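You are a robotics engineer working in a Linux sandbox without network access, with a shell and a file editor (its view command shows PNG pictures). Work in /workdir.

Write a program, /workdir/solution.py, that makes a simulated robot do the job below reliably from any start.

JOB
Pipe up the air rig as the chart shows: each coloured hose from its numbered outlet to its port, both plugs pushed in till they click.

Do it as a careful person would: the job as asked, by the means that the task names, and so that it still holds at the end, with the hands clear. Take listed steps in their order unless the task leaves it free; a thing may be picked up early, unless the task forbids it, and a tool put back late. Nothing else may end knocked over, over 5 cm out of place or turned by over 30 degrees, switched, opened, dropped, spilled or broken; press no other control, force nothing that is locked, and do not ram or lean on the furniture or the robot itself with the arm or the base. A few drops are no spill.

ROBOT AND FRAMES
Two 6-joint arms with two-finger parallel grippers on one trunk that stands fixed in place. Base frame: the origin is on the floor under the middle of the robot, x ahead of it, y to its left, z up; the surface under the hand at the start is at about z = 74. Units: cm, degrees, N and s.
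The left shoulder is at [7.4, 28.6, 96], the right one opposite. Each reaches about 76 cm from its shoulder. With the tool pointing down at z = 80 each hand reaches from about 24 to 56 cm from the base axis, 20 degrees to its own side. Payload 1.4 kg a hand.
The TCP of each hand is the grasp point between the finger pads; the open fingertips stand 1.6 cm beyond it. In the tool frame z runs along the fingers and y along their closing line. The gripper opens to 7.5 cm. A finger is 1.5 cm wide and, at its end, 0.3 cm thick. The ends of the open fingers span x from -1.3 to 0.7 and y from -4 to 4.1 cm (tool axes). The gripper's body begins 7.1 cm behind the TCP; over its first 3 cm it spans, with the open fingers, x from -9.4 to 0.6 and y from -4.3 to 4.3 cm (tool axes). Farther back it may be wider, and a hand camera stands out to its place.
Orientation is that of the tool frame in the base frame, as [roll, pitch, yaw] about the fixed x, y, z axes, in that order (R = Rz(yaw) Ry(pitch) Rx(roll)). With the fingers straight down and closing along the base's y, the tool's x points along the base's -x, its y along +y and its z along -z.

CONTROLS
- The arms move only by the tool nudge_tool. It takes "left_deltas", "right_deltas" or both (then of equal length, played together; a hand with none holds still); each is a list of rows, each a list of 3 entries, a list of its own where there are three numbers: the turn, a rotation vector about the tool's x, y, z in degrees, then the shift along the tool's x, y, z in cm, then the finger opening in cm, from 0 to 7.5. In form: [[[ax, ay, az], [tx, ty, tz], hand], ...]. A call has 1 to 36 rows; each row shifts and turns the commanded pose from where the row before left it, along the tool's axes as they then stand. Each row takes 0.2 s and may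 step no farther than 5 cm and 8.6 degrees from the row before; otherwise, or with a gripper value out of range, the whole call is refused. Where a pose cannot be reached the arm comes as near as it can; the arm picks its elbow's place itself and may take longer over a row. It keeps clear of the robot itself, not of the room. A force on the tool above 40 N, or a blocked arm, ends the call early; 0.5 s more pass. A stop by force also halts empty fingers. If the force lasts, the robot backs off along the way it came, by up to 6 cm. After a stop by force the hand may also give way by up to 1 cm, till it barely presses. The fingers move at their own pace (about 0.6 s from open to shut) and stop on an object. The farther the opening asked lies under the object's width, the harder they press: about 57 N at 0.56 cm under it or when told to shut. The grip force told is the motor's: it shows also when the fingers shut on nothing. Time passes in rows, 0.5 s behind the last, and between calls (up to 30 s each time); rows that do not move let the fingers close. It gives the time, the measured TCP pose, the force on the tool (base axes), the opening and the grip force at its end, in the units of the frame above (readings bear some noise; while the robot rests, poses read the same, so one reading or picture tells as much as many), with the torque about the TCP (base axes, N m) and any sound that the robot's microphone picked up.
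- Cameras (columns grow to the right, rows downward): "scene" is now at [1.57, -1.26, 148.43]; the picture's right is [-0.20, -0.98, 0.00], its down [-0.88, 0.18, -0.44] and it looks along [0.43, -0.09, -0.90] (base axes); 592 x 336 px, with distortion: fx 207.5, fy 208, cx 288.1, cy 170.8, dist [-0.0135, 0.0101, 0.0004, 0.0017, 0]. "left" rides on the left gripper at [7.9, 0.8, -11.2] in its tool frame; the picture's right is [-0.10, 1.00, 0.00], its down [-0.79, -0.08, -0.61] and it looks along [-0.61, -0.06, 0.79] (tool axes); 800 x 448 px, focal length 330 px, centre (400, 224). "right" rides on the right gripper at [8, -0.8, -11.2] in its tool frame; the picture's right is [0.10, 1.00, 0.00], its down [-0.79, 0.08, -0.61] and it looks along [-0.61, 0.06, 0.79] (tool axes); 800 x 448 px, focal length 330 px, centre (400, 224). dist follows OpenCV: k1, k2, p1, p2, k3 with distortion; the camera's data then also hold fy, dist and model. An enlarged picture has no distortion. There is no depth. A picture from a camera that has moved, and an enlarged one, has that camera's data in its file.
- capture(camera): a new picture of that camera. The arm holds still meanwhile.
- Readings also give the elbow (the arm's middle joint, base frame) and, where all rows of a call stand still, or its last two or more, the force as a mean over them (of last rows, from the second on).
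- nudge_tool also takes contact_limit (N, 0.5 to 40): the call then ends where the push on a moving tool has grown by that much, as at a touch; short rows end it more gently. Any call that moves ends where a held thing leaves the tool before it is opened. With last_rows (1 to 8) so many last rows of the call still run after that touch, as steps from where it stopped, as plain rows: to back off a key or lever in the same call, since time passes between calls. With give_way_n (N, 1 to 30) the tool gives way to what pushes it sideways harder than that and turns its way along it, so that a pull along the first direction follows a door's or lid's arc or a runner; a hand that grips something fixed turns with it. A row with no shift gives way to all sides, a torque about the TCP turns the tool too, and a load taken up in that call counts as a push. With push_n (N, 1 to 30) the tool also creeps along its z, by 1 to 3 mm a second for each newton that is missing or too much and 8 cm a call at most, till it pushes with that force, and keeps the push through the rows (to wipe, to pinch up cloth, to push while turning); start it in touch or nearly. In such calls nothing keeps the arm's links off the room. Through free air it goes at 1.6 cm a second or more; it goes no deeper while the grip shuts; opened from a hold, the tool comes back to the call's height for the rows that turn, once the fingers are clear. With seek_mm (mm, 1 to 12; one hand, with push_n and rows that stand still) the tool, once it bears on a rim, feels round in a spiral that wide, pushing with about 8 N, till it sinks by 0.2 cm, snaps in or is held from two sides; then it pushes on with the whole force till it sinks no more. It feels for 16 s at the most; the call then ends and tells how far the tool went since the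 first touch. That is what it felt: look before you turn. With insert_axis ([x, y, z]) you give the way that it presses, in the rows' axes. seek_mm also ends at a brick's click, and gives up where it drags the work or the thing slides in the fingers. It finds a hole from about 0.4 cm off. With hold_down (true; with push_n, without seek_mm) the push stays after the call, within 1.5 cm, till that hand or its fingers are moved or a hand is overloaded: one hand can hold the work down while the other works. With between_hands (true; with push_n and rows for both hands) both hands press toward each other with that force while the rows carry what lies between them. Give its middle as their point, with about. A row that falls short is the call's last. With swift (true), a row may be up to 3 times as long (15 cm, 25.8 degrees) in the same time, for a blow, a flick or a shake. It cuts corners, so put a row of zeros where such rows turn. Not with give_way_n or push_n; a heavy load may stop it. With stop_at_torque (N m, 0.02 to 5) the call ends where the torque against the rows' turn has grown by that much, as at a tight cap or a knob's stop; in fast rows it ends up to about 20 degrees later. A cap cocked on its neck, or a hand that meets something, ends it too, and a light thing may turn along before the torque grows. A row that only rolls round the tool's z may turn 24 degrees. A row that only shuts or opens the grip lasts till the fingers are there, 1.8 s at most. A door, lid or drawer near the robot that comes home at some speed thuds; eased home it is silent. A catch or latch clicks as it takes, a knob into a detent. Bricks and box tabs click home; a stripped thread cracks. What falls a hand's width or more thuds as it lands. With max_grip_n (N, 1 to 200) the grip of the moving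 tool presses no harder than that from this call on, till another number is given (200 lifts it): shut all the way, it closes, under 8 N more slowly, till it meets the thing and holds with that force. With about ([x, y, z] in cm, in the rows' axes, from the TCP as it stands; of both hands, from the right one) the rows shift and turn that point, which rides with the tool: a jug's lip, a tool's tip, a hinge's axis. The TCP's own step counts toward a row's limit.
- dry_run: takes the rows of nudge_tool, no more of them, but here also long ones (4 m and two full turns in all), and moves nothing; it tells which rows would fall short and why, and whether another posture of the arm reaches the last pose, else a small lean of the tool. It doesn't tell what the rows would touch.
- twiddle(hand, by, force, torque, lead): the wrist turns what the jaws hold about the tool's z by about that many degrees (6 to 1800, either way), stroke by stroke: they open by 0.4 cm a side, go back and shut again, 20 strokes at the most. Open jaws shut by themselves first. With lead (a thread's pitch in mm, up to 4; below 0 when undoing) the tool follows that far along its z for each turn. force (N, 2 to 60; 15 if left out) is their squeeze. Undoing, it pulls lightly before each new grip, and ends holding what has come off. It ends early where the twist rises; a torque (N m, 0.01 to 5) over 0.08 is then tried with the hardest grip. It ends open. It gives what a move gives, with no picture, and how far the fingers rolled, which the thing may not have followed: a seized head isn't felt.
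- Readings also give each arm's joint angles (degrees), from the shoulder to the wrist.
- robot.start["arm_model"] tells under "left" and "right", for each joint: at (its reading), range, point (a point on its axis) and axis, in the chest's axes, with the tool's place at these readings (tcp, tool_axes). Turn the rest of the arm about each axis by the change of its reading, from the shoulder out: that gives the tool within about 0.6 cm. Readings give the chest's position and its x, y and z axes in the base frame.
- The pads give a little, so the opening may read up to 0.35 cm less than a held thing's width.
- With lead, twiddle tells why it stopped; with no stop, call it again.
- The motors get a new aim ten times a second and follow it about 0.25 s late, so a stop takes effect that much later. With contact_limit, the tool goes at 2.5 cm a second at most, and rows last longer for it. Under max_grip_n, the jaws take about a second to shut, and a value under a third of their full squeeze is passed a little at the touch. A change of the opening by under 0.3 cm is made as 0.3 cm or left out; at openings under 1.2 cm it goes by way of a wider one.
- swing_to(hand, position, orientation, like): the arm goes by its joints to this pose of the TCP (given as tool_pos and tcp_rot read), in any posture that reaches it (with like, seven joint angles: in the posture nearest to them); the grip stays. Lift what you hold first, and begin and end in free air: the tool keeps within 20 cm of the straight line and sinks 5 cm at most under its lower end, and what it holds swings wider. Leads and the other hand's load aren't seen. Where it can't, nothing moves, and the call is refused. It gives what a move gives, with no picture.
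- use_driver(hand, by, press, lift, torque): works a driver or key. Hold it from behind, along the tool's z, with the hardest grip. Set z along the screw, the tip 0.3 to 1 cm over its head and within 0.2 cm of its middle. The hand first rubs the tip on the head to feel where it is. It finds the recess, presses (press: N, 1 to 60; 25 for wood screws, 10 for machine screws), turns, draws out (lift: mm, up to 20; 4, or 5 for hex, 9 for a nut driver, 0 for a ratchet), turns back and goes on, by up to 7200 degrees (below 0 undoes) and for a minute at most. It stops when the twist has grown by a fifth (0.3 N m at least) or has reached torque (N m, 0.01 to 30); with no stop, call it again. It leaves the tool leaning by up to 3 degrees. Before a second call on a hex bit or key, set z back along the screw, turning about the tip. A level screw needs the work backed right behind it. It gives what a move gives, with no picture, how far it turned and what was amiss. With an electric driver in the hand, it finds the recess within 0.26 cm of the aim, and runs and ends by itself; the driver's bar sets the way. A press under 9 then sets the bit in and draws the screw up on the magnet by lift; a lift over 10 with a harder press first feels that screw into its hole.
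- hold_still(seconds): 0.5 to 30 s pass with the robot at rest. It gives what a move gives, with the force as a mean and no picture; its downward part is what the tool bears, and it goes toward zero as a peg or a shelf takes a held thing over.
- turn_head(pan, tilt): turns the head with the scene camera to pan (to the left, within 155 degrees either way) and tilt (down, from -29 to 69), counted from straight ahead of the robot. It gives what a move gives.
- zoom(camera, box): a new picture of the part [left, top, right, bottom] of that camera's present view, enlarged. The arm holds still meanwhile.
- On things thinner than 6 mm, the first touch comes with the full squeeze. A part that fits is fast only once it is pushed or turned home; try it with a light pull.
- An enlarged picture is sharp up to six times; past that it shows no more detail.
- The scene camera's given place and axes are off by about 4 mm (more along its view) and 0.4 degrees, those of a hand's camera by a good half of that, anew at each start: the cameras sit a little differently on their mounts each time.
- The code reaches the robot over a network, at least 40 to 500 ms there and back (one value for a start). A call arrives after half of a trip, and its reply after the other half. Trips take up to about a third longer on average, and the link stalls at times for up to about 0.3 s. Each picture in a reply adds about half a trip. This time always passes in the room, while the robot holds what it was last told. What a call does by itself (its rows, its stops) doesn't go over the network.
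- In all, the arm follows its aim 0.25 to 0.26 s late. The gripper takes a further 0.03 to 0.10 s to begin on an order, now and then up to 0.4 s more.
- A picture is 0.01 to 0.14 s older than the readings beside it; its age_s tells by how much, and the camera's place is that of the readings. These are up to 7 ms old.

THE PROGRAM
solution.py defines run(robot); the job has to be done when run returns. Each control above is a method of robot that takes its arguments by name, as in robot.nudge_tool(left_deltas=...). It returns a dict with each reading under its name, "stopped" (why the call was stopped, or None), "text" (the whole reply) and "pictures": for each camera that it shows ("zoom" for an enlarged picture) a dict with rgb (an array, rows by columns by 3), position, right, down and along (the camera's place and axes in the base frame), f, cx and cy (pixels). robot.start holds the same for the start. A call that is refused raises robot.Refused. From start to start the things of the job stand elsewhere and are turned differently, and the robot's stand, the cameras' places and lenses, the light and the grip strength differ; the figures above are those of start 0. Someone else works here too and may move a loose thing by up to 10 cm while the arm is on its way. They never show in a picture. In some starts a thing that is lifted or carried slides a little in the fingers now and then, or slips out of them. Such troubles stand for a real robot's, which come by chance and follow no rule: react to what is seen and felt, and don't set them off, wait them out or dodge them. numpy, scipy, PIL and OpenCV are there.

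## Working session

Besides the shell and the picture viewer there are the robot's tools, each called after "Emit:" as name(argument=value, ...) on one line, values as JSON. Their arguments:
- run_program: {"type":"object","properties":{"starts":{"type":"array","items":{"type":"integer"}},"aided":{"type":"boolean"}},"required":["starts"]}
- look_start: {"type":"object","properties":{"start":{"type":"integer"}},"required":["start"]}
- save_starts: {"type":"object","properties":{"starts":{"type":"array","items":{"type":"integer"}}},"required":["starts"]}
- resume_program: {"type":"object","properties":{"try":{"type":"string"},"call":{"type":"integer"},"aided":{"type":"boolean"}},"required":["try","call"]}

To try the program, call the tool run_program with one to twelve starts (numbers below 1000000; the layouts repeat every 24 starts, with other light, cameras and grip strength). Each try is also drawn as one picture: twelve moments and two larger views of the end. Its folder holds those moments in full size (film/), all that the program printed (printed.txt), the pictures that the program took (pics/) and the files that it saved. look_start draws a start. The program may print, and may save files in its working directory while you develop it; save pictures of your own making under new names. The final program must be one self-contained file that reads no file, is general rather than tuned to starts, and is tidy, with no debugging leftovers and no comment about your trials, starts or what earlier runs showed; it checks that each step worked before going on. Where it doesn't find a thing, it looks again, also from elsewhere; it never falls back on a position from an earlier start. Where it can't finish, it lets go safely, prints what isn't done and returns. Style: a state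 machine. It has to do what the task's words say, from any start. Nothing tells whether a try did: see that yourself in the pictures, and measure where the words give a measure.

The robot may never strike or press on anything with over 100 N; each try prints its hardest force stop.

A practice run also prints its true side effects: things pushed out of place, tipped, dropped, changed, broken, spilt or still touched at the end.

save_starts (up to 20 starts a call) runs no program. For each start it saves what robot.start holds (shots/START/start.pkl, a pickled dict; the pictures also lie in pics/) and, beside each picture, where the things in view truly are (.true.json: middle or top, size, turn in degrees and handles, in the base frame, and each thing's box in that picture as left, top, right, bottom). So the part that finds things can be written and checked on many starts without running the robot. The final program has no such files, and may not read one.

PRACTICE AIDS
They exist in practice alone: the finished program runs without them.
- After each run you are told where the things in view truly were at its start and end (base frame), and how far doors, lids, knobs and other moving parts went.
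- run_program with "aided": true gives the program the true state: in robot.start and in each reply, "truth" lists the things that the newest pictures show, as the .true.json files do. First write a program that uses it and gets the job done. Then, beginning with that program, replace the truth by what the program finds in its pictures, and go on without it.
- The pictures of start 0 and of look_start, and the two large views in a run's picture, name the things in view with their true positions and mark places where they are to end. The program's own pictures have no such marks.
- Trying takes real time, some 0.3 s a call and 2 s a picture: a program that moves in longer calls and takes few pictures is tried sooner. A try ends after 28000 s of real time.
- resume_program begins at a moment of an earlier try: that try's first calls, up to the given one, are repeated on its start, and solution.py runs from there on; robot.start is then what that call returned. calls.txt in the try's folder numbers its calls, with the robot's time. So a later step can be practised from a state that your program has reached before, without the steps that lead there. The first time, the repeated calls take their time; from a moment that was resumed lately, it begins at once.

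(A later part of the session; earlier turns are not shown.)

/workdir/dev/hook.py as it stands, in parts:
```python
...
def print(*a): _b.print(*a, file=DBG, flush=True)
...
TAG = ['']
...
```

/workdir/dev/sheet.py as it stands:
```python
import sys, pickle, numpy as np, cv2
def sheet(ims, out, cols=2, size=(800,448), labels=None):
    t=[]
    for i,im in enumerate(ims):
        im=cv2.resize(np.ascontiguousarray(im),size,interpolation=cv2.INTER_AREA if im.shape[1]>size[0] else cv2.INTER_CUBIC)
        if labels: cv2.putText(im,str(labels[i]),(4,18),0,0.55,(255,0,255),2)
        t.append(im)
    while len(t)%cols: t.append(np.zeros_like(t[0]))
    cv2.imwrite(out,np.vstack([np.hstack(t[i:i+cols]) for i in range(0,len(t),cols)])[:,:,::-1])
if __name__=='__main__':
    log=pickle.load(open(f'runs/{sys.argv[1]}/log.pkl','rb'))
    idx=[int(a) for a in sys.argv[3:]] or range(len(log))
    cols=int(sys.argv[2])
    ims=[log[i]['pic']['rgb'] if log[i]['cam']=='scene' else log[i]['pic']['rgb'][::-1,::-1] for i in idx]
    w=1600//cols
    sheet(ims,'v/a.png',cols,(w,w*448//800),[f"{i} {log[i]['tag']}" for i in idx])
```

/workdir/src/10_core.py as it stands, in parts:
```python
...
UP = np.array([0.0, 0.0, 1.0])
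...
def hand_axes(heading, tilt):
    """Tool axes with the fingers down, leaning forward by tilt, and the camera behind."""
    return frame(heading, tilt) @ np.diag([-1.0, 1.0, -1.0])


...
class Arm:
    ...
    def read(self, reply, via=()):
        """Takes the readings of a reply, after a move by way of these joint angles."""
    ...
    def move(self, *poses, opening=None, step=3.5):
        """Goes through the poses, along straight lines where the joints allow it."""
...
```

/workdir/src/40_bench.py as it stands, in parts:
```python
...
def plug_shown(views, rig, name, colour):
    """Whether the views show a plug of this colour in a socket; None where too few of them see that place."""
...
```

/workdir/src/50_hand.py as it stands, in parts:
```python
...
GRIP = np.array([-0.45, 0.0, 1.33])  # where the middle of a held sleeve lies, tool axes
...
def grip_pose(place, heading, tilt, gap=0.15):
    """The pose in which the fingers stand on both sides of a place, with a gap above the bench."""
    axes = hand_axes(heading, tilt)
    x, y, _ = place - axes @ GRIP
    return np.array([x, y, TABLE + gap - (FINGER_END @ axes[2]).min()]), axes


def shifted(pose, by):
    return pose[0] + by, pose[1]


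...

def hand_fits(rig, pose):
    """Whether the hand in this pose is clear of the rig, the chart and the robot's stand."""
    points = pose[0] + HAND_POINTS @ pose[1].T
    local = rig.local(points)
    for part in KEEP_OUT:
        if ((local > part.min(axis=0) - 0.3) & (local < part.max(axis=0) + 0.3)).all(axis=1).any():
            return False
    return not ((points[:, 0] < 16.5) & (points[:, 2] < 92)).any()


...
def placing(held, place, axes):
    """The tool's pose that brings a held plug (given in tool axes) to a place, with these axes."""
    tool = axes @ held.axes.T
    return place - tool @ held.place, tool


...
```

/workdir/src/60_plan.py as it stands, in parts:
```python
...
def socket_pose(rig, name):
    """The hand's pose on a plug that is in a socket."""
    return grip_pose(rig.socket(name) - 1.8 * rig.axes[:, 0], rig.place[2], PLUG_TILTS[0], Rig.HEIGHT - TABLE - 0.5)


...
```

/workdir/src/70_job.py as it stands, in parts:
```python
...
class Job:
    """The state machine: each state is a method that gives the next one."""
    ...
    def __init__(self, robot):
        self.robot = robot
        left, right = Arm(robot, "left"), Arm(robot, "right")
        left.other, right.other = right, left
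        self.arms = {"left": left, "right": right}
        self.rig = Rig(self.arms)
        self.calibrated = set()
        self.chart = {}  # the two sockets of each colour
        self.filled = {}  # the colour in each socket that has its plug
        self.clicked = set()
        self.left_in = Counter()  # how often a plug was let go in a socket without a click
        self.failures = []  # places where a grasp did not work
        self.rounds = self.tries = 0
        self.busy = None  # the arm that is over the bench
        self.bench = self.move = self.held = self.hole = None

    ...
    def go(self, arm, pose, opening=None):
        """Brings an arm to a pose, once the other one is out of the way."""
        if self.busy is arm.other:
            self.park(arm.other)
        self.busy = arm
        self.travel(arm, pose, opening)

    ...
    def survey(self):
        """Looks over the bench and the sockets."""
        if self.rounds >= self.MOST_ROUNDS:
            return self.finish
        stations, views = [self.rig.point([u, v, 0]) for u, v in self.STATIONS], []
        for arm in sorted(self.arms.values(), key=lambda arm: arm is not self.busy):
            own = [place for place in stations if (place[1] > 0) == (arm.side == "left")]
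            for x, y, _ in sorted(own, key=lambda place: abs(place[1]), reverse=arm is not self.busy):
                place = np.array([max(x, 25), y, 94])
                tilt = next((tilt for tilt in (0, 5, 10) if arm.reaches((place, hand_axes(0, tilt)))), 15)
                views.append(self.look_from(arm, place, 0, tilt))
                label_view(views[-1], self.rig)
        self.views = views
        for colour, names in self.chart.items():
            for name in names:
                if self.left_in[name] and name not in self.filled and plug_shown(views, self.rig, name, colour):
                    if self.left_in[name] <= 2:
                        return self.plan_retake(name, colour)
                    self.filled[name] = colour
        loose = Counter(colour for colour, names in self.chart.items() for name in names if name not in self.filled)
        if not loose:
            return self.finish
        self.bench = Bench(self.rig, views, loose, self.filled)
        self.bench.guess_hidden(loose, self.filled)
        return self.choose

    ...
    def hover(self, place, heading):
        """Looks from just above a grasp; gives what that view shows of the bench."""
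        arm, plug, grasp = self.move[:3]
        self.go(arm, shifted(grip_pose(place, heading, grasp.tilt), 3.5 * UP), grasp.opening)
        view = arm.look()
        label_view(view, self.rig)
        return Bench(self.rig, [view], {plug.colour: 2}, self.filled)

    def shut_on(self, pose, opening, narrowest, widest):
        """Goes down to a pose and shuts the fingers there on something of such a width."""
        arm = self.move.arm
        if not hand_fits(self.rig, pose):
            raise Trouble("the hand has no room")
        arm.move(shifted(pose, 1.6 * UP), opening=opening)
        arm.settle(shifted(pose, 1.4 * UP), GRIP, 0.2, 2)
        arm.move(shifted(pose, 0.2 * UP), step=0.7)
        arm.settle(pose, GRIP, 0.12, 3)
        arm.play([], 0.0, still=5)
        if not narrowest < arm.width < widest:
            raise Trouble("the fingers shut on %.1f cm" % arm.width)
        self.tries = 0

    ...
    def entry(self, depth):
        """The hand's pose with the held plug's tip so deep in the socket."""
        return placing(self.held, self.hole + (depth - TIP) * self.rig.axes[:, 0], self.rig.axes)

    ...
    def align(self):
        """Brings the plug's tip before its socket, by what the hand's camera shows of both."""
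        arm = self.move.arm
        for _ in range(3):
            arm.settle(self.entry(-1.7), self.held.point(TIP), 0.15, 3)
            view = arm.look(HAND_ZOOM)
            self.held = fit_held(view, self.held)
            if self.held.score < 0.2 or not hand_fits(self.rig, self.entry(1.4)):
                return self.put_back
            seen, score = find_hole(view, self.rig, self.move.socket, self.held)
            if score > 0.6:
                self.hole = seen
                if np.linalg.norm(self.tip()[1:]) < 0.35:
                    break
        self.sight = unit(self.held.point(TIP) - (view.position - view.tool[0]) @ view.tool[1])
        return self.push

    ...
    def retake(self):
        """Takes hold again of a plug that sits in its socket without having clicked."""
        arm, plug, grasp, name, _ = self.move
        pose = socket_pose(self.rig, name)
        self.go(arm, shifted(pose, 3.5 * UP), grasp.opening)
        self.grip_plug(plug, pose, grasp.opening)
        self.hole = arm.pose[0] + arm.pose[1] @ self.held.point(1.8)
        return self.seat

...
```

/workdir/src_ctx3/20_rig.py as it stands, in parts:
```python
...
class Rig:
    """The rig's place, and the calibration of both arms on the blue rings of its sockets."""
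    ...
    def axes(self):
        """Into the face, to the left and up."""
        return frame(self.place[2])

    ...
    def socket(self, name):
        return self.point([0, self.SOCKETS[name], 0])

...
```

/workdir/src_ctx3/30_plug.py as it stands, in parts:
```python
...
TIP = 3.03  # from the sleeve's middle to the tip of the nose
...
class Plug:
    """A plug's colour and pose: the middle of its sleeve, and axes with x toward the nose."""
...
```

```bash
cd /workdir; cat src/60_plan.py dev/hook.py; cat dev/b.sh dev/maps.py dev/t_pl.py dev/load.py
```

```text
# ---------------------------------------------------------------- planning

BAND = 3.2  # a plug this near to the side of a socket would end under that socket's hose
SPACING = 5.0  # between plugs that are laid aside
SPAN = 28.0  # a plug may lie this far from the socket of its hose's other end

Grasp = namedtuple("Grasp", "place heading tilt opening by_hose")
Move = namedtuple("Move", "arm plug grasp socket spot")  # into a socket, or to a place and heading on the bench


def socket_pose(rig, name):
    """The hand's pose on a plug that is in a socket."""
    return grip_pose(rig.socket(name) - 1.8 * rig.axes[:, 0], rig.place[2], PLUG_TILTS[0], Rig.HEIGHT - TABLE - 0.5)


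def arms_for(rig, name):
    """The arms that reach a socket, the nearer one first."""
    arms = sorted(rig.arms.values(), key=lambda arm: np.linalg.norm(arm.chain.points[0] - rig.socket(name)))
    return [arm for arm in arms if arm.reaches(socket_pose(rig, name))] or arms[:1]


class Planner:
    """Chooses the next move so that no plugged hose comes to lie over a loose plug."""

    def __init__(self, rig, bench, chart, filled, failures):
        self.rig, self.bench, self.chart, self.failures = rig, bench, chart, failures
        self.arms = list(rig.arms.values())
        self.across = {plug: rig.local(plug.place)[1] for plug in bench.plugs}
        self.open = {colour: [name for name in names if name not in filled] for colour, names in chart.items()}
        self.open = {colour: names for colour, names in self.open.items() if names}

    def next_move(self):
        for colour in dict.fromkeys(order[0] for order in sorted(itertools.permutations(self.open), key=self.effort)):
            blockers = self.blockers(colour)
            move = self.lay_aside(blockers) if blockers else self.connect(colour)
            if move:
                return move
        return next(filter(None, map(self.connect, self.open)), None)

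    def band(self, colours):
        """From where to where across the bench these hoses are still to lie."""
        offsets = [Rig.SOCKETS[name] for colour in colours for name in self.open[colour]]
        return min(offsets) - BAND, max(offsets) + BAND

    def blockers(self, colour):
        """The plugs of other loose hoses where this hose is to lie."""
        low, high = self.band([colour])
        return [plug for plug in self.bench.plugs if plug.colour != colour
                and low + 0.5 < self.across[plug] < high - 0.5 and self.rig.local(plug.place)[0] < 0]

    def way_aside(self, colour):
        """The side (1 for left) and the distance of the edge beyond which a hose is in no other's way."""
        low, high = self.band([other for other in self.open if other != colour])
        middle = np.mean([self.across[plug] for plug in self.bench.plugs if plug.colour == colour])
        return (1, high) if middle > (low + high) / 2 else (-1, -low)

    def effort(self, order):
        """Ranks an order of the hoses: one that is begun comes first, and little has to be laid aside."""
        blockers = {plug for k, colour in enumerate(order) for plug in self.blockers(colour) if plug.colour in order[k:]}
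        total = 0.0
        for plug in blockers:
            side, edge = self.way_aside(plug.colour)
            total += 5 + edge - side * self.across[plug]
        return len(self.open[order[0]]), round(total), [-self.band([colour])[0] for colour in order]

    def lay_aside(self, blockers):
        """Moves a plug of a hose that is in the way outward, the outer plug first."""
        for colour in dict.fromkeys(plug.colour for plug in blockers):
            side, edge = self.way_aside(colour)
            plugs = sorted((p for p in self.bench.plugs if p.colour == colour), key=lambda p: side * self.across[p])
            for rank, plug in reversed(list(enumerate(plugs))):
                goal = edge + rank * SPACING + 0.5
                if side * self.across[plug] < goal - 1.5:
                    wish, allowed = self.rig.point([-8, side * goal, 0]), side * self.bench.local[..., 1] > goal - 0.5
                    for by_hose in (False, True):
                        move = self.shift(plug, self.arms, wish, allowed, by_hose)
                        if move:
                            return move
        return None

    def connect(self, colour):
        """The next move of a hose toward its sockets."""
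        plugs = [plug for plug in self.bench.plugs if plug.colour == colour]
        middle = np.mean([self.across[plug] for plug in plugs]) if plugs else 0.0
        name = min(self.open[colour], key=lambda name: abs(Rig.SOCKETS[name] - middle))
        socket, arms = self.rig.socket(name), arms_for(self.rig, name)
        plugs.sort(key=lambda plug: np.linalg.norm(plug.place - socket))
        for plug in plugs:
            for arm in sorted(arms, key=lambda arm: np.linalg.norm(arm.chain.points[0] - (plug.place + socket) / 2)):
                for grasp in self.plug_grasps(plug, [(0, tilt) for tilt in PLUG_TILTS]):
                    if can_take(arm, self.rig, *grasp[:3]):
                        return Move(arm, plug, grasp, name, None)
        for by_hose, plug in itertools.product((False, True), plugs):
            move = self.shift(plug, arms, plug.place, True, by_hose)
            if move:
                return move
        return None

    def failed(self, place):
        return sum(np.linalg.norm((place - other)[:2]) < 1.2 for other in self.failures)

    def plug_grasps(self, plug, leans):
        """Grasps of a plug's sleeve, for each (turn against the plug, tilt) of the hand."""
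        if plug.score > 0 and self.failed(plug.place) < 2:
            room = self.bench.room(plug, self.bench.hose_at(plug))
            for swing, tilt in leans:
                opening = finger_opening(self.bench, room, plug.place, plug.heading + swing, PLUG_OPENINGS)
                if opening:
                    yield Grasp(plug.place, plug.heading + swing, tilt, opening, False)

    def hose_grasps(self, plug, length):
        """Grasps of a plug's traced hose where it lies free, those nearest to the plug first."""
        for place, heading, along in self.bench.stretches(length):
            line = self.bench.near(place - 2 * level(heading), place + 2 * level(heading), 0.5)
            room = self.bench.room(passed=(np.abs(length - along) < 3) | line)
            for swing in (0, 180):
                opening = finger_opening(self.bench, room, place, heading + swing, HOSE_OPENINGS)
                if opening and not self.failed(place):
                    yield Grasp(place, heading + swing, 15.0, opening, True)

    def shift(self, plug, takers, wish, allowed, by_hose):
        """A move that lays a plug near a wished place, where one of these arms can take it to plug it in."""
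        length = self.bench.trace(plug.colour, plug.point(-TAIL))
        grasps = (self.hose_grasps(plug, length) if by_hose
                  else self.plug_grasps(plug, itertools.product((0, 180), (*PLUG_TILTS, 10))))
        spots = self.spots(plug, self.bench.room(plug, self.bench.hose_at(plug) | (length < 20)), takers, wish, allowed,
                           4.0 if by_hose else 2.0)
        arms = sorted(self.arms, key=lambda arm: np.linalg.norm(arm.chain.points[0] - plug.place))
        for grasp in grasps:
            for arm in (arm for arm in arms if can_take(arm, self.rig, *grasp[:3])):
                spots, untried = itertools.tee(spots)
                for place, heading in itertools.islice(untried, 80):
                    swing = heading - plug.heading
                    spot = place + frame(swing) @ (grasp.place - plug.place), grasp.heading + swing
                    if can_take(arm, self.rig, *spot, grasp.tilt) and self.rig.local(spot[0])[0] > NEAR_EDGE:
                        return Move(arm, plug, grasp, None, spot)
        return None

    def spots(self, plug, room, takers, wish, allowed, slack):
        """Free places and headings, the best first, where one of these arms could take a plug that is a bit off."""
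        bench = self.bench
        allowed = allowed & (room > 1.2) & (bench.local[..., 0] < -4 - slack)
        for name in set(self.chart[plug.colour]) - set(self.open[plug.colour]):
            allowed = allowed & bench.near(self.rig.socket(name), self.rig.socket(name), SPAN)
        places = bench.POINTS[::4, ::4][allowed[::4, ::4]]
        reach = np.min([np.linalg.norm((places - arm.chain.points[0])[:, :2], axis=1) for arm in takers], axis=0)
        places = places[(reach < 62 - slack) & (np.linalg.norm(places - plug.place, axis=1) > 2)]
        options = []
        for heading in range(-75, 76, 15):
            sides = np.min([room[bench.cells(places + along * level(heading))] for along in (-1.3, 0.3)], axis=0)
            ends = np.min([room[bench.cells(places + along * level(heading))] for along in (-3, 2.8)], axis=0)
            cost = np.linalg.norm((places - wish)[:, :2], axis=1) + abs(wrap(heading - plug.heading)) / 15 + abs(heading) / 20
            cost += 8 * np.maximum(3.3 - sides, 0) + 4 * np.maximum(2.0 - ends, 0)
            options += [(cost[k], k, heading) for k in np.flatnonzero((sides > 2.0) & (ends > 0.6))]
        for _, k, heading in sorted(options)[:2500]:
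            for arm in takers:
                outward = unit((places[k] - arm.chain.points[0]) * [1, 1, 0])
                if all(can_take(arm, self.rig, places[k] + slack * outward, heading + swing, PLUG_TILTS[0]) for swing in (-12, 12)):
                    yield places[k], heading
                    break

# ---- dev hook
import pickle, time as _time, builtins as _b, traceback as _tb
np.set_printoptions(precision=2, suppress=True, linewidth=200)
LOG = []; DBG = open('dbg.txt', 'w'); BRIEF = []
def print(*a): _b.print(*a, file=DBG, flush=True)
class _Robot:
    def __init__(s, robot):
        s._r = robot; s.start = robot.start; s.Refused = robot.Refused; s.n = 0; s.truth = {}; s.t = 0
    def __getattr__(s, name):
        f = getattr(s._r, name)
        def g(**k):
            try: r = f(**k)
            except s.Refused as e: print('  REFUSED', name, str(e)[:200]); raise
            s.n += 1; s.t = r.get('t', s.t)
            if r.get('truth') is not None: s.truth = r['truth']
            odd = [l for l in r['text'].split('\n') if ('heard' in l and 'snap' not in l) or 'short' in l]
            if odd or (r.get('stopped') and 'blocked' not in r['stopped']): print('  TEXT', s.n, TAG[0], name, str(odd)[:200], (r.get('stopped') or '')[:110])
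            return r
        return g
_look = Arm.look
def look(s, box=None):
    v = _look(s, box); j = JOB[0]
    LOG.append(dict(n=s.robot.n, side=s.side, box=box, reply={k: x for k, x in s.reply.items() if k not in ('pictures', 'truth', 'text', 'arm_model')},
                    truth=s.robot.truth, offset=s.offset.copy(), mount=s.mount.copy(), base=s.base.copy(), gains=s.gains.copy(), q=s.q.copy(), tag=TAG[0], rig=j.rig.place, held=j.held and (j.held.colour, j.held.place, j.held.axes), socket=j.move and j.move.socket, filled=dict(j.filled), qs={k: a.q.copy() for k, a in j.arms.items()}, k=len(MAPS), failures=list(j.failures)))
    return v
Arm.look = look
TAG = ['']
PAL=np.array([(0,100,255),(255,0,0),(255,220,0),(0,0,0),(0,170,0),(220,220,200),(255,0,255),(120,120,120)],np.uint8)
def draw_bench(b,move=None,k=2):
    im=cv2.resize(PAL[b.map],None,fx=k,fy=k,interpolation=cv2.INTER_NEAREST)
    P=lambda p:tuple(int((i+.5)*k) for i in b.cells(p)[::-1])
    m=cv2.resize(np.uint8(b.fixed),None,fx=k,fy=k,interpolation=cv2.INTER_NEAREST)>0; im[m]=im[m]*0.8
    for p in b.plugs: cv2.arrowedLine(im,P(p.point(-2)),P(p.point(3)),[int(c) for c in PAL[COLOURS.index(p.colour)]] if p.score else (255,128,0),6,tipLength=.3)
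    for n in Rig.SOCKETS: cv2.circle(im,P(b.rig.socket(n)),3,(0,255,255),-1)
    if move:
        cv2.circle(im,P(move.grasp.place),10,(200,0,200),2)
        cv2.line(im,P(move.grasp.place),P(b.rig.socket(move.socket) if move.socket else move.spot[0]),(200,0,200),1)
        if move.spot: cv2.arrowedLine(im,P(move.spot[0]),P(move.spot[0]+3*level(move.spot[1])),(200,0,200),3)
    return im
MAPS = []
def _wrap(name):
    f = getattr(Job, name)
    def g(s):
        TAG[0] = name; t0 = _time.process_time()
        if name in ('put_back', 'withdraw', 'retake', 'recover'): print('  >', name, s.robot.n); BRIEF.append(name[0].upper())
        r = f(s)
        if name == 'find_rig': print('rig', s.rig.place, len(s.rig.fingertips), [a.mount for a in s.arms.values()])
        if name == 'read_chart': print('chart', s.robot.n, s.chart)
        if name == 'survey' and hasattr(s, 'views'):
            odd = [(n, plug_shown(s.views, s.rig, n, c)) for c, ns in s.chart.items() for n in ns]
            odd = [o for o in odd if o[1] != (o[0] in s.filled)]
            if odd: print('  SHOWN', odd)
        if name == 'check': BRIEF.append('+' if s.move.socket in s.filled else '?')
        if name == 'lay': BRIEF.append('h' if s.move.grasp.by_hose else 'l')
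        if name == 'choose':
            m = s.move; G = m and m.grasp
            print('#%d call %d t %.0f n=%d cpu %.1f' % (len(MAPS), s.robot.n, s.robot.t, sum(p.score > 0 for p in s.bench.plugs), _time.process_time() - t0), m and '%s %s %s h%.0f t%.0f o%.1f %s -> %s' % (m.arm.side, m.plug.colour, G.place[:2], G.heading, G.tilt, G.opening, 'HOSE' * G.by_hose, m.socket or (m.spot[0][:2], round(m.spot[1]))))
            MAPS.append(0); cv2.imwrite('map%02d.png' % (len(MAPS) - 1), draw_bench(s.bench, m)[::-1, ::-1, ::-1])
        if name == 'align' and s.hole is not None:
            print('  held', s.held.place, 'pitch %.1f score %.2f' % (np.degrees(np.arcsin((hand_axes(0, s.move.grasp.tilt) @ s.held.axes)[2, 0])), s.held.score), 'hole', (s.hole - s.rig.socket(s.move.socket))[1:], 'tip', s.tip())
        return r
    setattr(Job, name, g)
for _n in ('find_rig', 'read_chart', 'survey', 'choose', 'take_plug', 'take_hose', 'draw_clear', 'lay', 'put_back', 'let_go', 'carry', 'align', 'push', 'seat', 'check', 'withdraw', 'retake', 'recover', 'finish'): _wrap(_n)
JOB = []; PLAYS = []
_play = Arm.play
def play(s, commands, opening=None, still=2, via=()):
    q0 = s.q.copy(); r = _play(s, commands, opening, still, via); j = JOB[0]
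    PLAYS.append(dict(n=s.robot.n, side=s.side, tag=TAG[0], k=len(MAPS), q0=q0, cmd=commands[-1] if len(commands) else None, q=s.q.copy(), stop=r, offset=s.offset, base=s.base, mount=s.mount,
        reply={k: x for k, x in s.reply.items() if k.startswith(s.side)}, snap='snap' in s.reply['text'], held=j.held and (j.held.place, j.held.axes), hole=j.hole))
    return r
Arm.play = play
_settle = Arm.settle
def settle(s, pose, point=np.zeros(3), within=0.08, tries=5):
    e = _settle(s, pose, point, within, tries)
    if tries > 2 and TAG[0] != 'align': print('  settled %.2f' % e, s.pose[0] + s.pose[1] @ point - pose[0] - pose[1] @ point)
    return e
Arm.settle = settle
_press, _shove = Job.press, Job.shove
def press(s, force, rows, still=3):
    r = _press(s, force, rows, still); a = s.move.arm; PLAYS[-1]['force'] = force
    if force > 2: _b.print('    F', force, s.tip(), a.force, 'STOP' * bool(a.reply['stopped']), 'SNAP' * r, file=DBG, end='' if force > 5 else '\n')
    return r
def shove(s, force, rows):
    r = _shove(s, force, rows); print('    ->', s.tip()); return r
Job.press, Job.shove = press, shove
_init = Job.__init__
def _i(s, r): _init(s, r); JOB.append(s)
Job.__init__ = _i
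_run = run
def run(robot):
    r = _Robot(robot)
    try: _run(r)
    except Exception: print(_tb.format_exc()); _b.print('CRASH', _tb.format_exc()[-300:])
    finally:
        pickle.dump(dict(start={k: x for k, x in robot.start.items() if k != 'pictures'}, log=LOG, plays=PLAYS), open('log.pkl', 'wb'))
        _b.print('calls', r.n, 't', r.t, 'cpu', round(_time.process_time(), 1), ''.join(BRIEF), len(JOB[0].clicked)); DBG.close()
cd /workdir && cat src/*.py dev/hook.py > solution.py && python -m py_compile solution.py && rm -rf __pycache__
import sys,glob,cv2
from sheet import sheet
run=sys.argv[1]; fs=sorted(glob.glob(f'/workdir/runs/{run}/map*.png'))
idx=[int(a) for a in sys.argv[2:]] or list(range(len(fs)))
cols=2 if len(idx)<=4 else 3 if len(idx)<=9 else 4
w=1600//cols
sheet([cv2.imread(fs[i])[110:570,60:1000,::-1] for i in idx],'/workdir/v/a.png',cols,(w,w*460//940),idx)
import pickle,sys,numpy as np
np.set_printoptions(precision=2,suppress=True,linewidth=220)
d=pickle.load(open(f'/workdir/runs/{sys.argv[1]}/log.pkl','rb'))
a,b=int(sys.argv[2]),int(sys.argv[3])
for p in d['plays']:
    if a<=p['n']<=b:
        s=p['side'];r=p['reply']
        print(p['n'],s[0],p['tag'][:6],'q',p['q'],'c-q',None if p['cmd'] is None else p['cmd']-p['q'],r[s+'_tool_pos'],r[s+'_wrist_force'],(p['stop'] or '')[:80])
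import glob, json, pickle, sys, numpy as np, cv2
np.set_printoptions(precision=2, suppress=True, linewidth=200)
exec(''.join(open(f).read() for f in sorted(glob.glob('/workdir/src/*.py'))))
from sheet import sheet
class Fake:
    def __init__(s, start): s.start = start
def load(run, only=None, calibrated=False):
    d = pickle.load(open(f'/workdir/runs/{run}/log.pkl', 'rb'))
    arms = {s: Arm(Fake(d['start']), s) for s in SIDES}; views = []
    files = sorted((f[:-4] for f in glob.glob(f'/workdir/runs/{run}/pics/*.png') if '/000_' not in f), key=lambda f: int(f.split('/')[-1].split('_')[0]))
    if len(files) != len(d['log']): print('!! pictures', len(files), 'log', len(d['log']))
    for i, (l, f) in enumerate(zip(d['log'], files)):
        if only is not None and not only(i, l): continue
        pic = json.load(open(f + '.json'))
        pic['rgb'] = cv2.imread(f + '.png')[:, :, ::-1]
        a = arms[l['side']]; a.read(l['reply'])
        if calibrated: a.offset, a.mount, a.base, a.gains, a.q = l['offset'], l['mount'], l['base'], l['gains'], l['q']
        v = View(a, pic); v.log = l; v.i = i; views.append(v)
    return arms, views
def show(ims, cols=4, labels=None, flip=True, w=1600):
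    sheet([im[::-1, ::-1] if flip else im for im in ims], '/workdir/v/a.png', cols, (w // cols, w // cols * ims[0].shape[0] // ims[0].shape[1]), labels)
def true_plugs(views):
    T = {}
    for v in views:
        for t in v.log['truth'] or []:
            if 'plug' in t['name']: T[t['name'], tuple(t['centre'])] = t
    return list(T.values())
def draw_plug(im, v, p, k=1):
    pts, ways, kind = p.outline(v)
    for u, c in zip(v.project(p.place + pts @ p.axes.T), kind):
        cv2.circle(im, tuple(np.int32(((u + 0.5) * k - 0.5) * 16)), 20, {1: (0, 255, 255), -1: (255, 0, 255), 0: (0, 255, 0)}[int(c)], -1, cv2.LINE_AA, 4)
    return im
def tplug(t):
    A = frame(t['yaw'] + 90); return Plug(t['name'].split()[0], np.array(t['centre']) - 0.6 * A[:, 0] + [0, 0, 0.05], A)
```

```bash
cd /workdir; python - <<'E'
import re
def sub(f,a,b,n=1):
    s=open(f).read(); assert s.count(a)>=1,(f,a); open(f,'w').write(s.replace(a,b) if n==0 else s.replace(a,b,n))
sub('src/50_hand.py','''def hand_fits(rig, pose):
    """Whether the hand in this pose is clear of the rig, the chart and the robot's stand."""''','''def hand_fits(rig, pose, margin=0.3):
    """Whether the hand in this pose is clear of the rig, the chart and the robot's stand."""''')
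sub('src/50_hand.py','part.min(axis=0) - 0.3) & (local < part.max(axis=0) + 0.3)','part.min(axis=0) - margin) & (local < part.max(axis=0) + margin)')
sub('src/70_job.py','if not hand_fits(self.rig, pose):','if not hand_fits(self.rig, pose, margin=-0.1):')
sub('src/70_job.py','if self.held.score < 0.2 or not hand_fits(self.rig, self.entry(1.4)):','if self.held.score < 0.2 or not hand_fits(self.rig, self.entry(1.4), margin=-0.8):')
sub('src/70_job.py','''        arm, plug, grasp = self.move[:3]
        self.go(arm, shifted(grip_pose(place''','''        arm, plug, grasp = self.move[:3]
        arm.adrift = True
        self.go(arm, shifted(grip_pose(place''')
sub('src/70_job.py','''        pose = socket_pose(self.rig, name)
        self.go(''','''        pose = socket_pose(self.rig, name)
        arm.adrift = True
        self.go(''')
sub('src/70_job.py','self.bench = self.move = self.held = self.hole = None','self.bench = self.move = self.held = self.hole = self.sight = None')
sub('src/70_job.py','''        self.views = views
''','')
sub('dev/hook.py',"""        if name == 'survey' and hasattr(s, 'views'):
            odd = [(n, plug_shown(s.views, s.rig, n, c))""","""        if name == 'survey' and VIEWS:
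            odd = [(n, plug_shown(VIEWS[-8:], s.rig, n, c))""")
sub('dev/hook.py',"TAG = ['']","TAG = ['']; VIEWS = []; Job.MOST_ROUNDS = 30")
sub('dev/hook.py',"    return v\nArm.look = look","    if TAG[0] == 'survey': VIEWS.append(v); del VIEWS[:-8]\n    return v\nArm.look = look")
E
cat > dev/t_fit.py <<'E'
from load import *
class R(Rig):
    pass
rig=Rig({}); rig.place=np.array([48.43,-4.41,0.])
for name in ('3','LID UP','SWING HOME'):
  for tilt in (24,27,30,35,39,45):
    for dx in (-0.4,0,0.4):
        tool=hand_axes(0,tilt); ax=tool.T@np.eye(3)
        held=Plug('red',GRIP+dx*ax[:,0],ax)
        pose=placing(held,rig.socket(name)+(1.4-TIP)*rig.axes[:,0],rig.axes)
        m=[m for m in np.arange(-1.5,1,0.1) if hand_fits(rig,pose,m)]
        print(name,tilt,dx,round(max(m),1) if m else None,end=' | ')
    print()
E
cd dev; OMP_NUM_THREADS=1 python t_fit.py
```

```text
3 24 -0.4 -0.7 | 3 24 0 -0.3 | 3 24 0.4 0.1 | 
3 27 -0.4 -0.3 | 3 27 0 0.1 | 3 27 0.4 0.4 | 
3 30 -0.4 0.0 | 3 30 0 0.4 | 3 30 0.4 0.5 | 
3 35 -0.4 0.5 | 3 35 0 0.8 | 3 35 0.4 0.9 | 
3 39 -0.4 0.7 | 3 39 0 0.9 | 3 39 0.4 0.9 | 
3 45 -0.4 0.8 | 3 45 0 0.9 | 3 45 0.4 0.9 | 
LID UP 24 -0.4 -0.7 | LID UP 24 0 -0.3 | LID UP 24 0.4 0.1 | 
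LID UP 27 -0.4 -0.3 | LID UP 27 0 0.1 | LID UP 27 0.4 0.4 | 
LID UP 30 -0.4 0.0 | LID UP 30 0 0.4 | LID UP 30 0.4 0.5 | 
LID UP 35 -0.4 0.5 | LID UP 35 0 0.8 | LID UP 35 0.4 0.9 | 
LID UP 39 -0.4 0.7 | LID UP 39 0 0.9 | LID UP 39 0.4 0.9 | 
LID UP 45 -0.4 0.8 | LID UP 45 0 0.9 | LID UP 45 0.4 0.9 | 
SWING HOME 24 -0.4 -0.7 | SWING HOME 24 0 -0.3 | SWING HOME 24 0.4 0.1 | 
SWING HOME 27 -0.4 -0.3 | SWING HOME 27 0 0.1 | SWING HOME 27 0.4 0.4 | 
SWING HOME 30 -0.4 0.0 | SWING HOME 30 0 0.4 | SWING HOME 30 0.4 0.5 | 
SWING HOME 35 -0.4 0.5 | SWING HOME 35 0 0.8 | SWING HOME 35 0.4 0.9 | 
SWING HOME 39 -0.4 0.7 | SWING HOME 39 0 0.9 | SWING HOME 39 0.4 0.9 | 
SWING HOME 45 -0.4 0.8 | SWING HOME 45 0 0.9 | SWING HOME 45 0.4 0.9 | 
```

```bash
cd /workdir; sh dev/b.sh; for s in 0 2 5 8 13 15; do echo == $s; grep -B1 "no room" runs/023_start$s/dbg.txt | grep -v '^--' | head -8 | cut -c1-130; done
```

```text
== 0
#0 call 68 t 108 n=10 cpu 0.1 left black [43.39  2.89] h1 t30 o3.0  -> (array([39., 24.]), 0)
Trouble: the hand has no room
#27 call 1021 t 1691 n=10 cpu 0.0 left blue [33.89 -1.49] h-22 t30 o3.0  -> 1
Trouble: the fingers have no room
#29 call 1081 t 1791 n=10 cpu 0.0 left blue [33.63 -1.34] h-23 t30 o3.0  -> 1
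Trouble: the fingers have no room
== 2
== 5
#21 call 847 t 1707 n=6 cpu 0.0 left blue [38.77  5.17] h-10 t30 o3.0  -> 1
Trouble: the fingers have no room
#25 call 980 t 1972 n=6 cpu 0.0 left blue [38.05  5.56] h-14 t30 o3.0  -> 1
Trouble: the fingers have no room
#31 call 1198 t 2414 n=5 cpu 0.0 left blue [37.37 -2.76] h-39 t30 o3.0  -> LID DOWN
Trouble: the fingers have no room
#32 call 1222 t 2462 n=5 cpu 0.0 left blue [37.35 -2.8 ] h-39 t30 o3.0  -> LID DOWN
Trouble: the fingers have no room
== 8
#23 call 1019 t 1670 n=6 cpu 0.0 left black [37.9  25.51] h-11 t30 o2.1  -> 4
Trouble: the fingers have no room
#24 call 1043 t 1707 n=6 cpu 0.0 left black [37.89 25.54] h-11 t30 o2.1  -> 4
Trouble: the fingers have no room
#53 call 2131 t 3511 n=6 cpu 0.0 left black [29.51 20.28] h-52 t30 o3.0  -> 4
Trouble: the hand has no room
#54 call 2155 t 3550 n=6 cpu 0.0 left black [29.51 20.36] h-51 t30 o3.0  -> 4
Trouble: the hand has no room
== 13
#8 call 347 t 579 n=8 cpu 0.0 left red [37.97 -0.11] h13 t30 o2.1  -> 2
Trouble: the fingers have no room
#9 call 371 t 618 n=8 cpu 0.0 left red [37.5   2.39] h-2 t30 o2.1  -> 2
Trouble: the fingers have no room
#17 call 672 t 1127 n=6 cpu 0.0 left black [45.28 34.66] h-13 t30 o2.1  -> 4
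Trouble: the fingers have no room
#18 call 696 t 1165 n=6 cpu 0.0 left black [45.32 34.73] h-13 t30 o2.1  -> 4
Trouble: the fingers have no room
== 15
#19 call 748 t 1440 n=7 cpu 0.0 left red [43.9   2.15] h2 t30 o2.1  -> 2
Trouble: the fingers have no room
#33 call 1280 t 2452 n=7 cpu 0.0 left red [37.63  8.21] h-28 t30 o2.1  -> 2
Trouble: the fingers have no room
#60 call 2342 t 4560 n=6 cpu 0.0 left red [34.31 12.68] h-99 t30 o3.0  -> LID UP
Trouble: the fingers have no room
#62 call 2401 t 4680 n=6 cpu 0.0 left red [34.95 14.32] h-100 t30 o3.0  -> LID UP
Trouble: the fingers have no room
```

Emit:
run_program(starts=[0,2,5], aided=true)

```text
start 0: the program ran to its end; ended at 1625 s after 1040 calls; force stops 0; side effects: none; picture: runs/024_start0/film.png
truly, at the start (base frame, cm): blue air hose middle [27.2, -10.3, 74.3]; blue hose plug middle [37.5, -4.2, 74.6], turned -77.0 degrees; blue hose plug middle [39.2, -11.2, 74.6], turned -77.0 degrees; red air hose middle [30.0, -24.5, 74.3]; red hose plug middle [41.3, -20.8, 74.6], turned -90.0 degrees; red hose plug middle [41.4, -28.0, 74.6], turned -90.0 degrees; yellow air hose middle [29.3, 15.0, 74.3]; yellow hose plug middle [42.3, 19.2, 74.6], turned -87.0 degrees; yellow hose plug middle [42.6, 12.0, 74.6], turned -87.0 degrees; black air hose middle [33.9, 1.0, 74.3]; black hose plug middle [44.9, 2.7, 74.6], turned -89.0 degrees; black hose plug middle [45.0, -4.5, 74.6], turned -89.0 degrees; green air hose middle [42.5, -37.7, 74.3]; green hose plug middle [56.1, -39.2, 74.6], turned -112.0 degrees; green hose plug middle [53.5, -45.9, 74.6], turned -112.0 degrees
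truly, at the end (base frame, cm): blue air hose middle [36.8, 7.0, 76.1]; blue hose plug middle [47.4, 3.2, 77.6], turned -91.0 degrees; blue hose plug middle [47.4, 8.8, 77.6], turned -90.0 degrees; red air hose middle [37.9, 6.6, 76.3]; red hose plug middle [47.4, -0.6, 77.6], turned -91.0 degrees; red hose plug middle [47.4, 13.8, 77.6], turned -90.0 degrees; yellow air hose middle [37.3, -14.6, 76.0]; yellow hose plug middle [47.4, -24.8, 77.6], turned -91.0 degrees; yellow hose plug middle [47.4, -4.4, 77.6], turned -89.0 degrees; black air hose middle [28.2, 19.9, 74.5]; black hose plug middle [38.4, 21.6, 74.6], turned -86.0 degrees; black hose plug middle [39.1, 24.5, 74.8], turned -46.0 degrees; green air hose middle [37.4, -19.8, 76.8]; green hose plug middle [47.4, -12.0, 77.6], turned -90.0 degrees; green hose plug middle [47.4, -29.8, 77.6], turned -91.0 degrees
calls 1040 t 1625.4 cpu 60.1 ll+WW+hlWW+WW+RWW++++hhRhhRhhhR 8

start 2: the program ran to its end; ended at 2549 s after 1232 calls; force stops 0; side effects: none; picture: runs/024_start2/film.png
truly, at the start (base frame, cm): blue air hose middle [32.2, 3.4, 74.3]; blue hose plug middle [44.0, 4.8, 74.6], turned -100.0 degrees; blue hose plug middle [42.7, -2.2, 74.6], turned -100.0 degrees; red air hose middle [31.3, -8.4, 74.3]; red hose plug middle [43.2, -7.9, 74.6], turned -106.0 degrees; red hose plug middle [41.3, -14.9, 74.6], turned -106.0 degrees; yellow air hose middle [52.7, 40.7, 74.3]; yellow hose plug middle [66.3, 39.5, 74.6], turned -110.0 degrees; yellow hose plug middle [63.8, 32.8, 74.6], turned -110.0 degrees; black air hose middle [33.4, 21.1, 74.3]; black hose plug middle [45.0, 24.2, 74.6], turned -92.0 degrees; black hose plug middle [44.7, 17.0, 74.6], turned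 -92.0 degrees; green air hose middle [31.3, -30.9, 74.3]; green hose plug middle [44.2, -26.5, 74.6], turned -86.0 degrees; green hose plug middle [44.7, -33.7, 74.6], turned -86.0 degrees
truly, at the end (base frame, cm): blue air hose middle [36.8, 16.8, 76.0]; blue hose plug middle [47.4, 13.2, 77.6], turned -90.0 degrees; blue hose plug middle [47.4, 18.8, 77.6], turned -90.0 degrees; red air hose middle [37.9, 16.5, 76.3]; red hose plug middle [47.4, 9.4, 77.6], turned -90.0 degrees; red hose plug middle [47.4, 23.8, 77.6], turned -89.0 degrees; yellow air hose middle [39.5, -7.2, 76.9]; yellow hose plug middle [47.4, 5.6, 77.6], turned -89.0 degrees; yellow hose plug middle [47.4, -14.8, 77.6], turned -89.0 degrees; black air hose middle [37.3, -3.8, 75.8]; black hose plug middle [47.4, -8.2, 77.6], turned -90.0 degrees; black hose plug middle [47.4, 1.8, 77.6], turned -89.0 degrees; green air hose middle [36.5, -11.1, 75.9]; green hose plug middle [47.4, -19.8, 77.6], turned -91.0 degrees; green hose plug middle [47.4, -2.0, 77.6], turned -90.0 degrees
calls 1232 t 2548.5 cpu 55.1 ll++++W+W+hWW+lWWWWWPlhhRRh+W+hRRRhWW+ 10

start 5: the program ran to its end; ended at 1326 s after 670 calls; force stops 0; side effects: none; picture: runs/024_start5/film.png
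truly, at the start (base frame, cm): blue air hose middle [26.1, -0.4, 74.3]; blue hose plug middle [35.4, 6.9, 74.6], turned -70.0 degrees; blue hose plug middle [38.0, 0.4, 74.6], turned -68.0 degrees; red air hose middle [31.5, -24.1, 74.3]; red hose plug middle [39.9, -15.6, 74.6], turned -62.0 degrees; red hose plug middle [43.3, -22.0, 74.6], turned -62.0 degrees; yellow air hose middle [35.4, 32.3, 74.3]; yellow hose plug middle [49.0, 32.0, 74.6], turned -106.0 degrees; yellow hose plug middle [47.0, 25.1, 74.6], turned -106.0 degrees; black air hose middle [33.6, 14.1, 74.3]; black hose plug middle [45.5, 12.7, 74.6], turned -114.0 degrees; black hose plug middle [42.6, 6.2, 74.6], turned -115.0 degrees; green air hose middle [55.7, -28.0, 74.3]; green hose plug middle [68.6, -22.6, 74.6], turned -118.0 degrees; green hose plug middle [65.2, -29.0, 74.6], turned -118.0 degrees
truly, at the end (base frame, cm): blue air hose middle [34.0, -11.1, 74.9]; blue hose plug middle [39.3, -2.4, 74.6], turned -51.0 degrees; blue hose plug middle [37.7, -0.5, 74.8], turned -20.0 degrees; red air hose middle [31.5, -24.1, 74.3]; red hose plug middle [39.9, -15.7, 74.6], turned -62.0 degrees; red hose plug middle [43.3, -22.0, 74.6], turned -62.0 degrees; yellow air hose middle [35.4, 32.3, 74.3]; yellow hose plug middle [49.0, 32.0, 74.6], turned -106.0 degrees; yellow hose plug middle [47.0, 25.1, 74.6], turned -106.0 degrees; black air hose middle [37.3, -8.5, 76.1]; black hose plug middle [47.4, -13.2, 77.6], turned -90.0 degrees; black hose plug middle [47.4, -3.2, 77.6], turned -90.0 degrees; green air hose middle [55.7, -28.0, 74.3]; green hose plug middle [68.6, -22.6, 74.6], turned -118.0 degrees; green hose plug middle [65.2, -29.0, 74.6], turned -118.0 degrees
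calls 670 t 1325.9 cpu 49.2 +++hhRRhRRRRRhhRhRhR 3
```

```bash
cd /workdir; grep -v "^    F\|^    ->" runs/024_start5/dbg.txt | cut -c1-150; cd dev; python maps.py 024_start5 0 1 2 3 4 5 6 7 8
```

```text
rig [47.95 -0.31 -0.79] 2 [array([-0.  ,  0.11, -0.01,  0.07,  0.12,  0.32]), array([ 0.03,  0.03,  0.09, -0.04, -0.02,  0.01])]
chart 36 {'blue': ('1', 'LID DOWN'), 'red': ('2', 'LID UP'), 'yellow': ('3', 'SWING OVER'), 'black': ('4', 'CLAMP SHUT'), 'green': ('5', 'SWING HOME')
  SHOWN [('LID DOWN', None)]
#0 call 53 t 101 n=8 cpu 0.0 left black [41.44  5.62] h-25 t30 o3.0  -> 4
  settled 0.08 [-0.08  0.01  0.01]
  held [-0.39 -0.01  1.47] pitch 1.9 score 0.37 hole [-0.16  0.09] tip [-1.76  0.23 -0.09]
  settled 0.05 [ 0.01 -0.04  0.03]
The black plug has clicked into 4
  SHOWN [('LID DOWN', None)]
#1 call 96 t 188 n=7 cpu 0.0 right black [44.16 10.82] h20 t35 o3.0  -> CLAMP SHUT
  settled 0.14 [ 0.   -0.03  0.14]
  held [-0.14  0.09  1.54] pitch 1.2 score 0.35 hole [ 0.1 -0.1] tip [-1.71  0.05  0.11]
  settled 0.11 [-0.08 -0.03 -0.07]
The black plug has clicked into CLAMP SHUT
  SHOWN [('LID DOWN', None)]
#2 call 147 t 286 n=6 cpu 0.0 left blue [37.   -0.37] h21 t30 o3.0  -> 1
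  settled 0.19 [-0.09  0.12  0.1 ]
  held [-0.4  -0.02  1.56] pitch 2.9 score 0.51 hole [-0.   -0.03] tip [-1.53 -0.01  0.13]
  settled 0.03 [ 0.    0.01 -0.03]
The blue plug has clicked into 1
#3 call 196 t 381 n=5 cpu 0.1 left blue [35.96  6.95] h12 t15 o2.4 HOSE -> (array([31.89, -0.96]), 41)
  settled 0.16 [-0.15  0.01  0.07]
  SHOWN [('LID DOWN', None)]
#4 call 230 t 450 n=5 cpu 0.1 left blue [36.43  3.98] h40 t15 o2.4 HOSE -> (array([30.99,  8.78]), 44)
  settled 0.14 [-0.07 -0.02  0.12]
  TEXT 244 lay nudge_tool ['heard: pop'] 
  SHOWN [('1', np.False_), ('LID DOWN', None)]
#5 call 264 t 520 n=5 cpu 0.1 left blue [36.4   9.85] h-2 t15 o2.4 HOSE -> (array([34.11,  5.41]), 0)
Trouble: the hose is not where it was
  > recover 268
  SHOWN [('1', np.False_), ('LID DOWN', None)]
#6 call 289 t 567 n=5 cpu 0.1 left blue [34.68  9.71] h-6 t15 o2.4 HOSE -> (array([32.55,  5.57]), -5)
  settled 0.39 [-0.08  0.    0.38]
Trouble: the fingers shut on 0.0 cm
  > recover 300
  SHOWN [('1', np.False_), ('LID DOWN', None)]
#7 call 321 t 630 n=5 cpu 0.1 left blue [33.42  8.  ] h9 t15 o2.4 HOSE -> (array([31.49,  3.42]), 12)
  settled 0.14 [ 0.06 -0.04  0.12]
  SHOWN [('1', np.False_), ('LID DOWN', None)]
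#8 call 354 t 696 n=5 cpu 0.1 left blue [33.56  6.47] h-5 t15 o2.4 HOSE -> (array([33.52,  3.24]), -4)
Trouble: the fingers have no room
  > recover 358
  SHOWN [('1', np.False_), ('LID DOWN', None)]
#9 call 379 t 744 n=5 cpu 0.1 left blue [34.9  6.3] h1 t15 o2.4 HOSE -> (array([33.98,  3.19]), 3)
Trouble: the fingers have no room
  > recover 383
  SHOWN [('1', np.False_), ('LID DOWN', None)]
#10 call 404 t 791 n=5 cpu 0.1 left blue [30.45  5.66] h206 t15 o2.4 HOSE -> (array([29.53,  2.44]), 208)
Trouble: a pose is out of reach
  > recover 408
  SHOWN [('1', np.False_), ('LID DOWN', None)]
#11 call 429 t 846 n=5 cpu 0.1 right blue [29.69  7.65] h166 t15 o2.4 HOSE -> (array([27.48,  4.14]), 167)
Trouble: the fingers have no room
  > recover 432
  SHOWN [('1', np.False_), ('LID DOWN', None)]
#12 call 453 t 896 n=5 cpu 0.1 left blue [30.98  7.5 ] h-4 t15 o2.4 HOSE -> (array([30.82, -0.53]), 27)
Trouble: the hand has no room
  > recover 456
  SHOWN [('1', np.False_)]
#13 call 477 t 938 n=5 cpu 0.1 left blue [28.85  4.73] h214 t15 o2.4 HOSE -> (array([28.86,  1.44]), 215)
  settled 0.25 [ 0.07 -0.17  0.16]
  SHOWN [('1', np.False_), ('LID DOWN', None)]
#14 call 511 t 1011 n=5 cpu 0.1 left blue [34.56  4.73] h9 t15 o2.4 HOSE -> (array([34.65,  0.86]), 19)
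  settled 0.15 [-0.07 -0.01  0.13]
  SHOWN [('1', np.False_), ('LID DOWN', None)]
#15 call 545 t 1080 n=5 cpu 0.1 left blue [31.94 -1.05] h33 t15 o2.4 HOSE -> (array([31.8 , -3.25]), 34)
Trouble: the fingers have no room
  > recover 549
  SHOWN [('1', np.False_), ('LID DOWN', None)]
#16 call 570 t 1128 n=5 cpu 0.1 left blue [34.76  0.85] h24 t15 o2.4 HOSE -> (array([33.63, -1.45]), 26)
  settled 0.17 [ 0.   -0.04  0.17]
  SHOWN [('1', np.False_), ('LID DOWN', None)]
#17 call 604 t 1197 n=5 cpu 0.1 left blue [32.23 -3.19] h41 t15 o2.4 HOSE -> (array([30.4 , -0.25]), 33)
Trouble: the fingers have no room
  > recover 608
  SHOWN [('1', np.False_), ('LID DOWN', None)]
#18 call 629 t 1246 n=5 cpu 0.1 right blue [30.71 -2.33] h24 t15 o2.4 HOSE -> (array([30.89, -5.65]), 31)
  settled 0.27 [-0.   -0.04  0.26]
  SHOWN [('1', np.False_), ('LID DOWN', None)]
#19 call 661 t 1306 n=5 cpu 0.0 left blue [37.88 -3.21] h40 t30 o2.5  -> LID DOWN
Trouble: the fingers have no room
  > recover 664
  SHOWN [('1', np.False_), ('LID DOWN', None)]
Not done: no plug has clicked into LID UP, LID DOWN, 2, 3, 5, SWING OVER, SWING HOME
```

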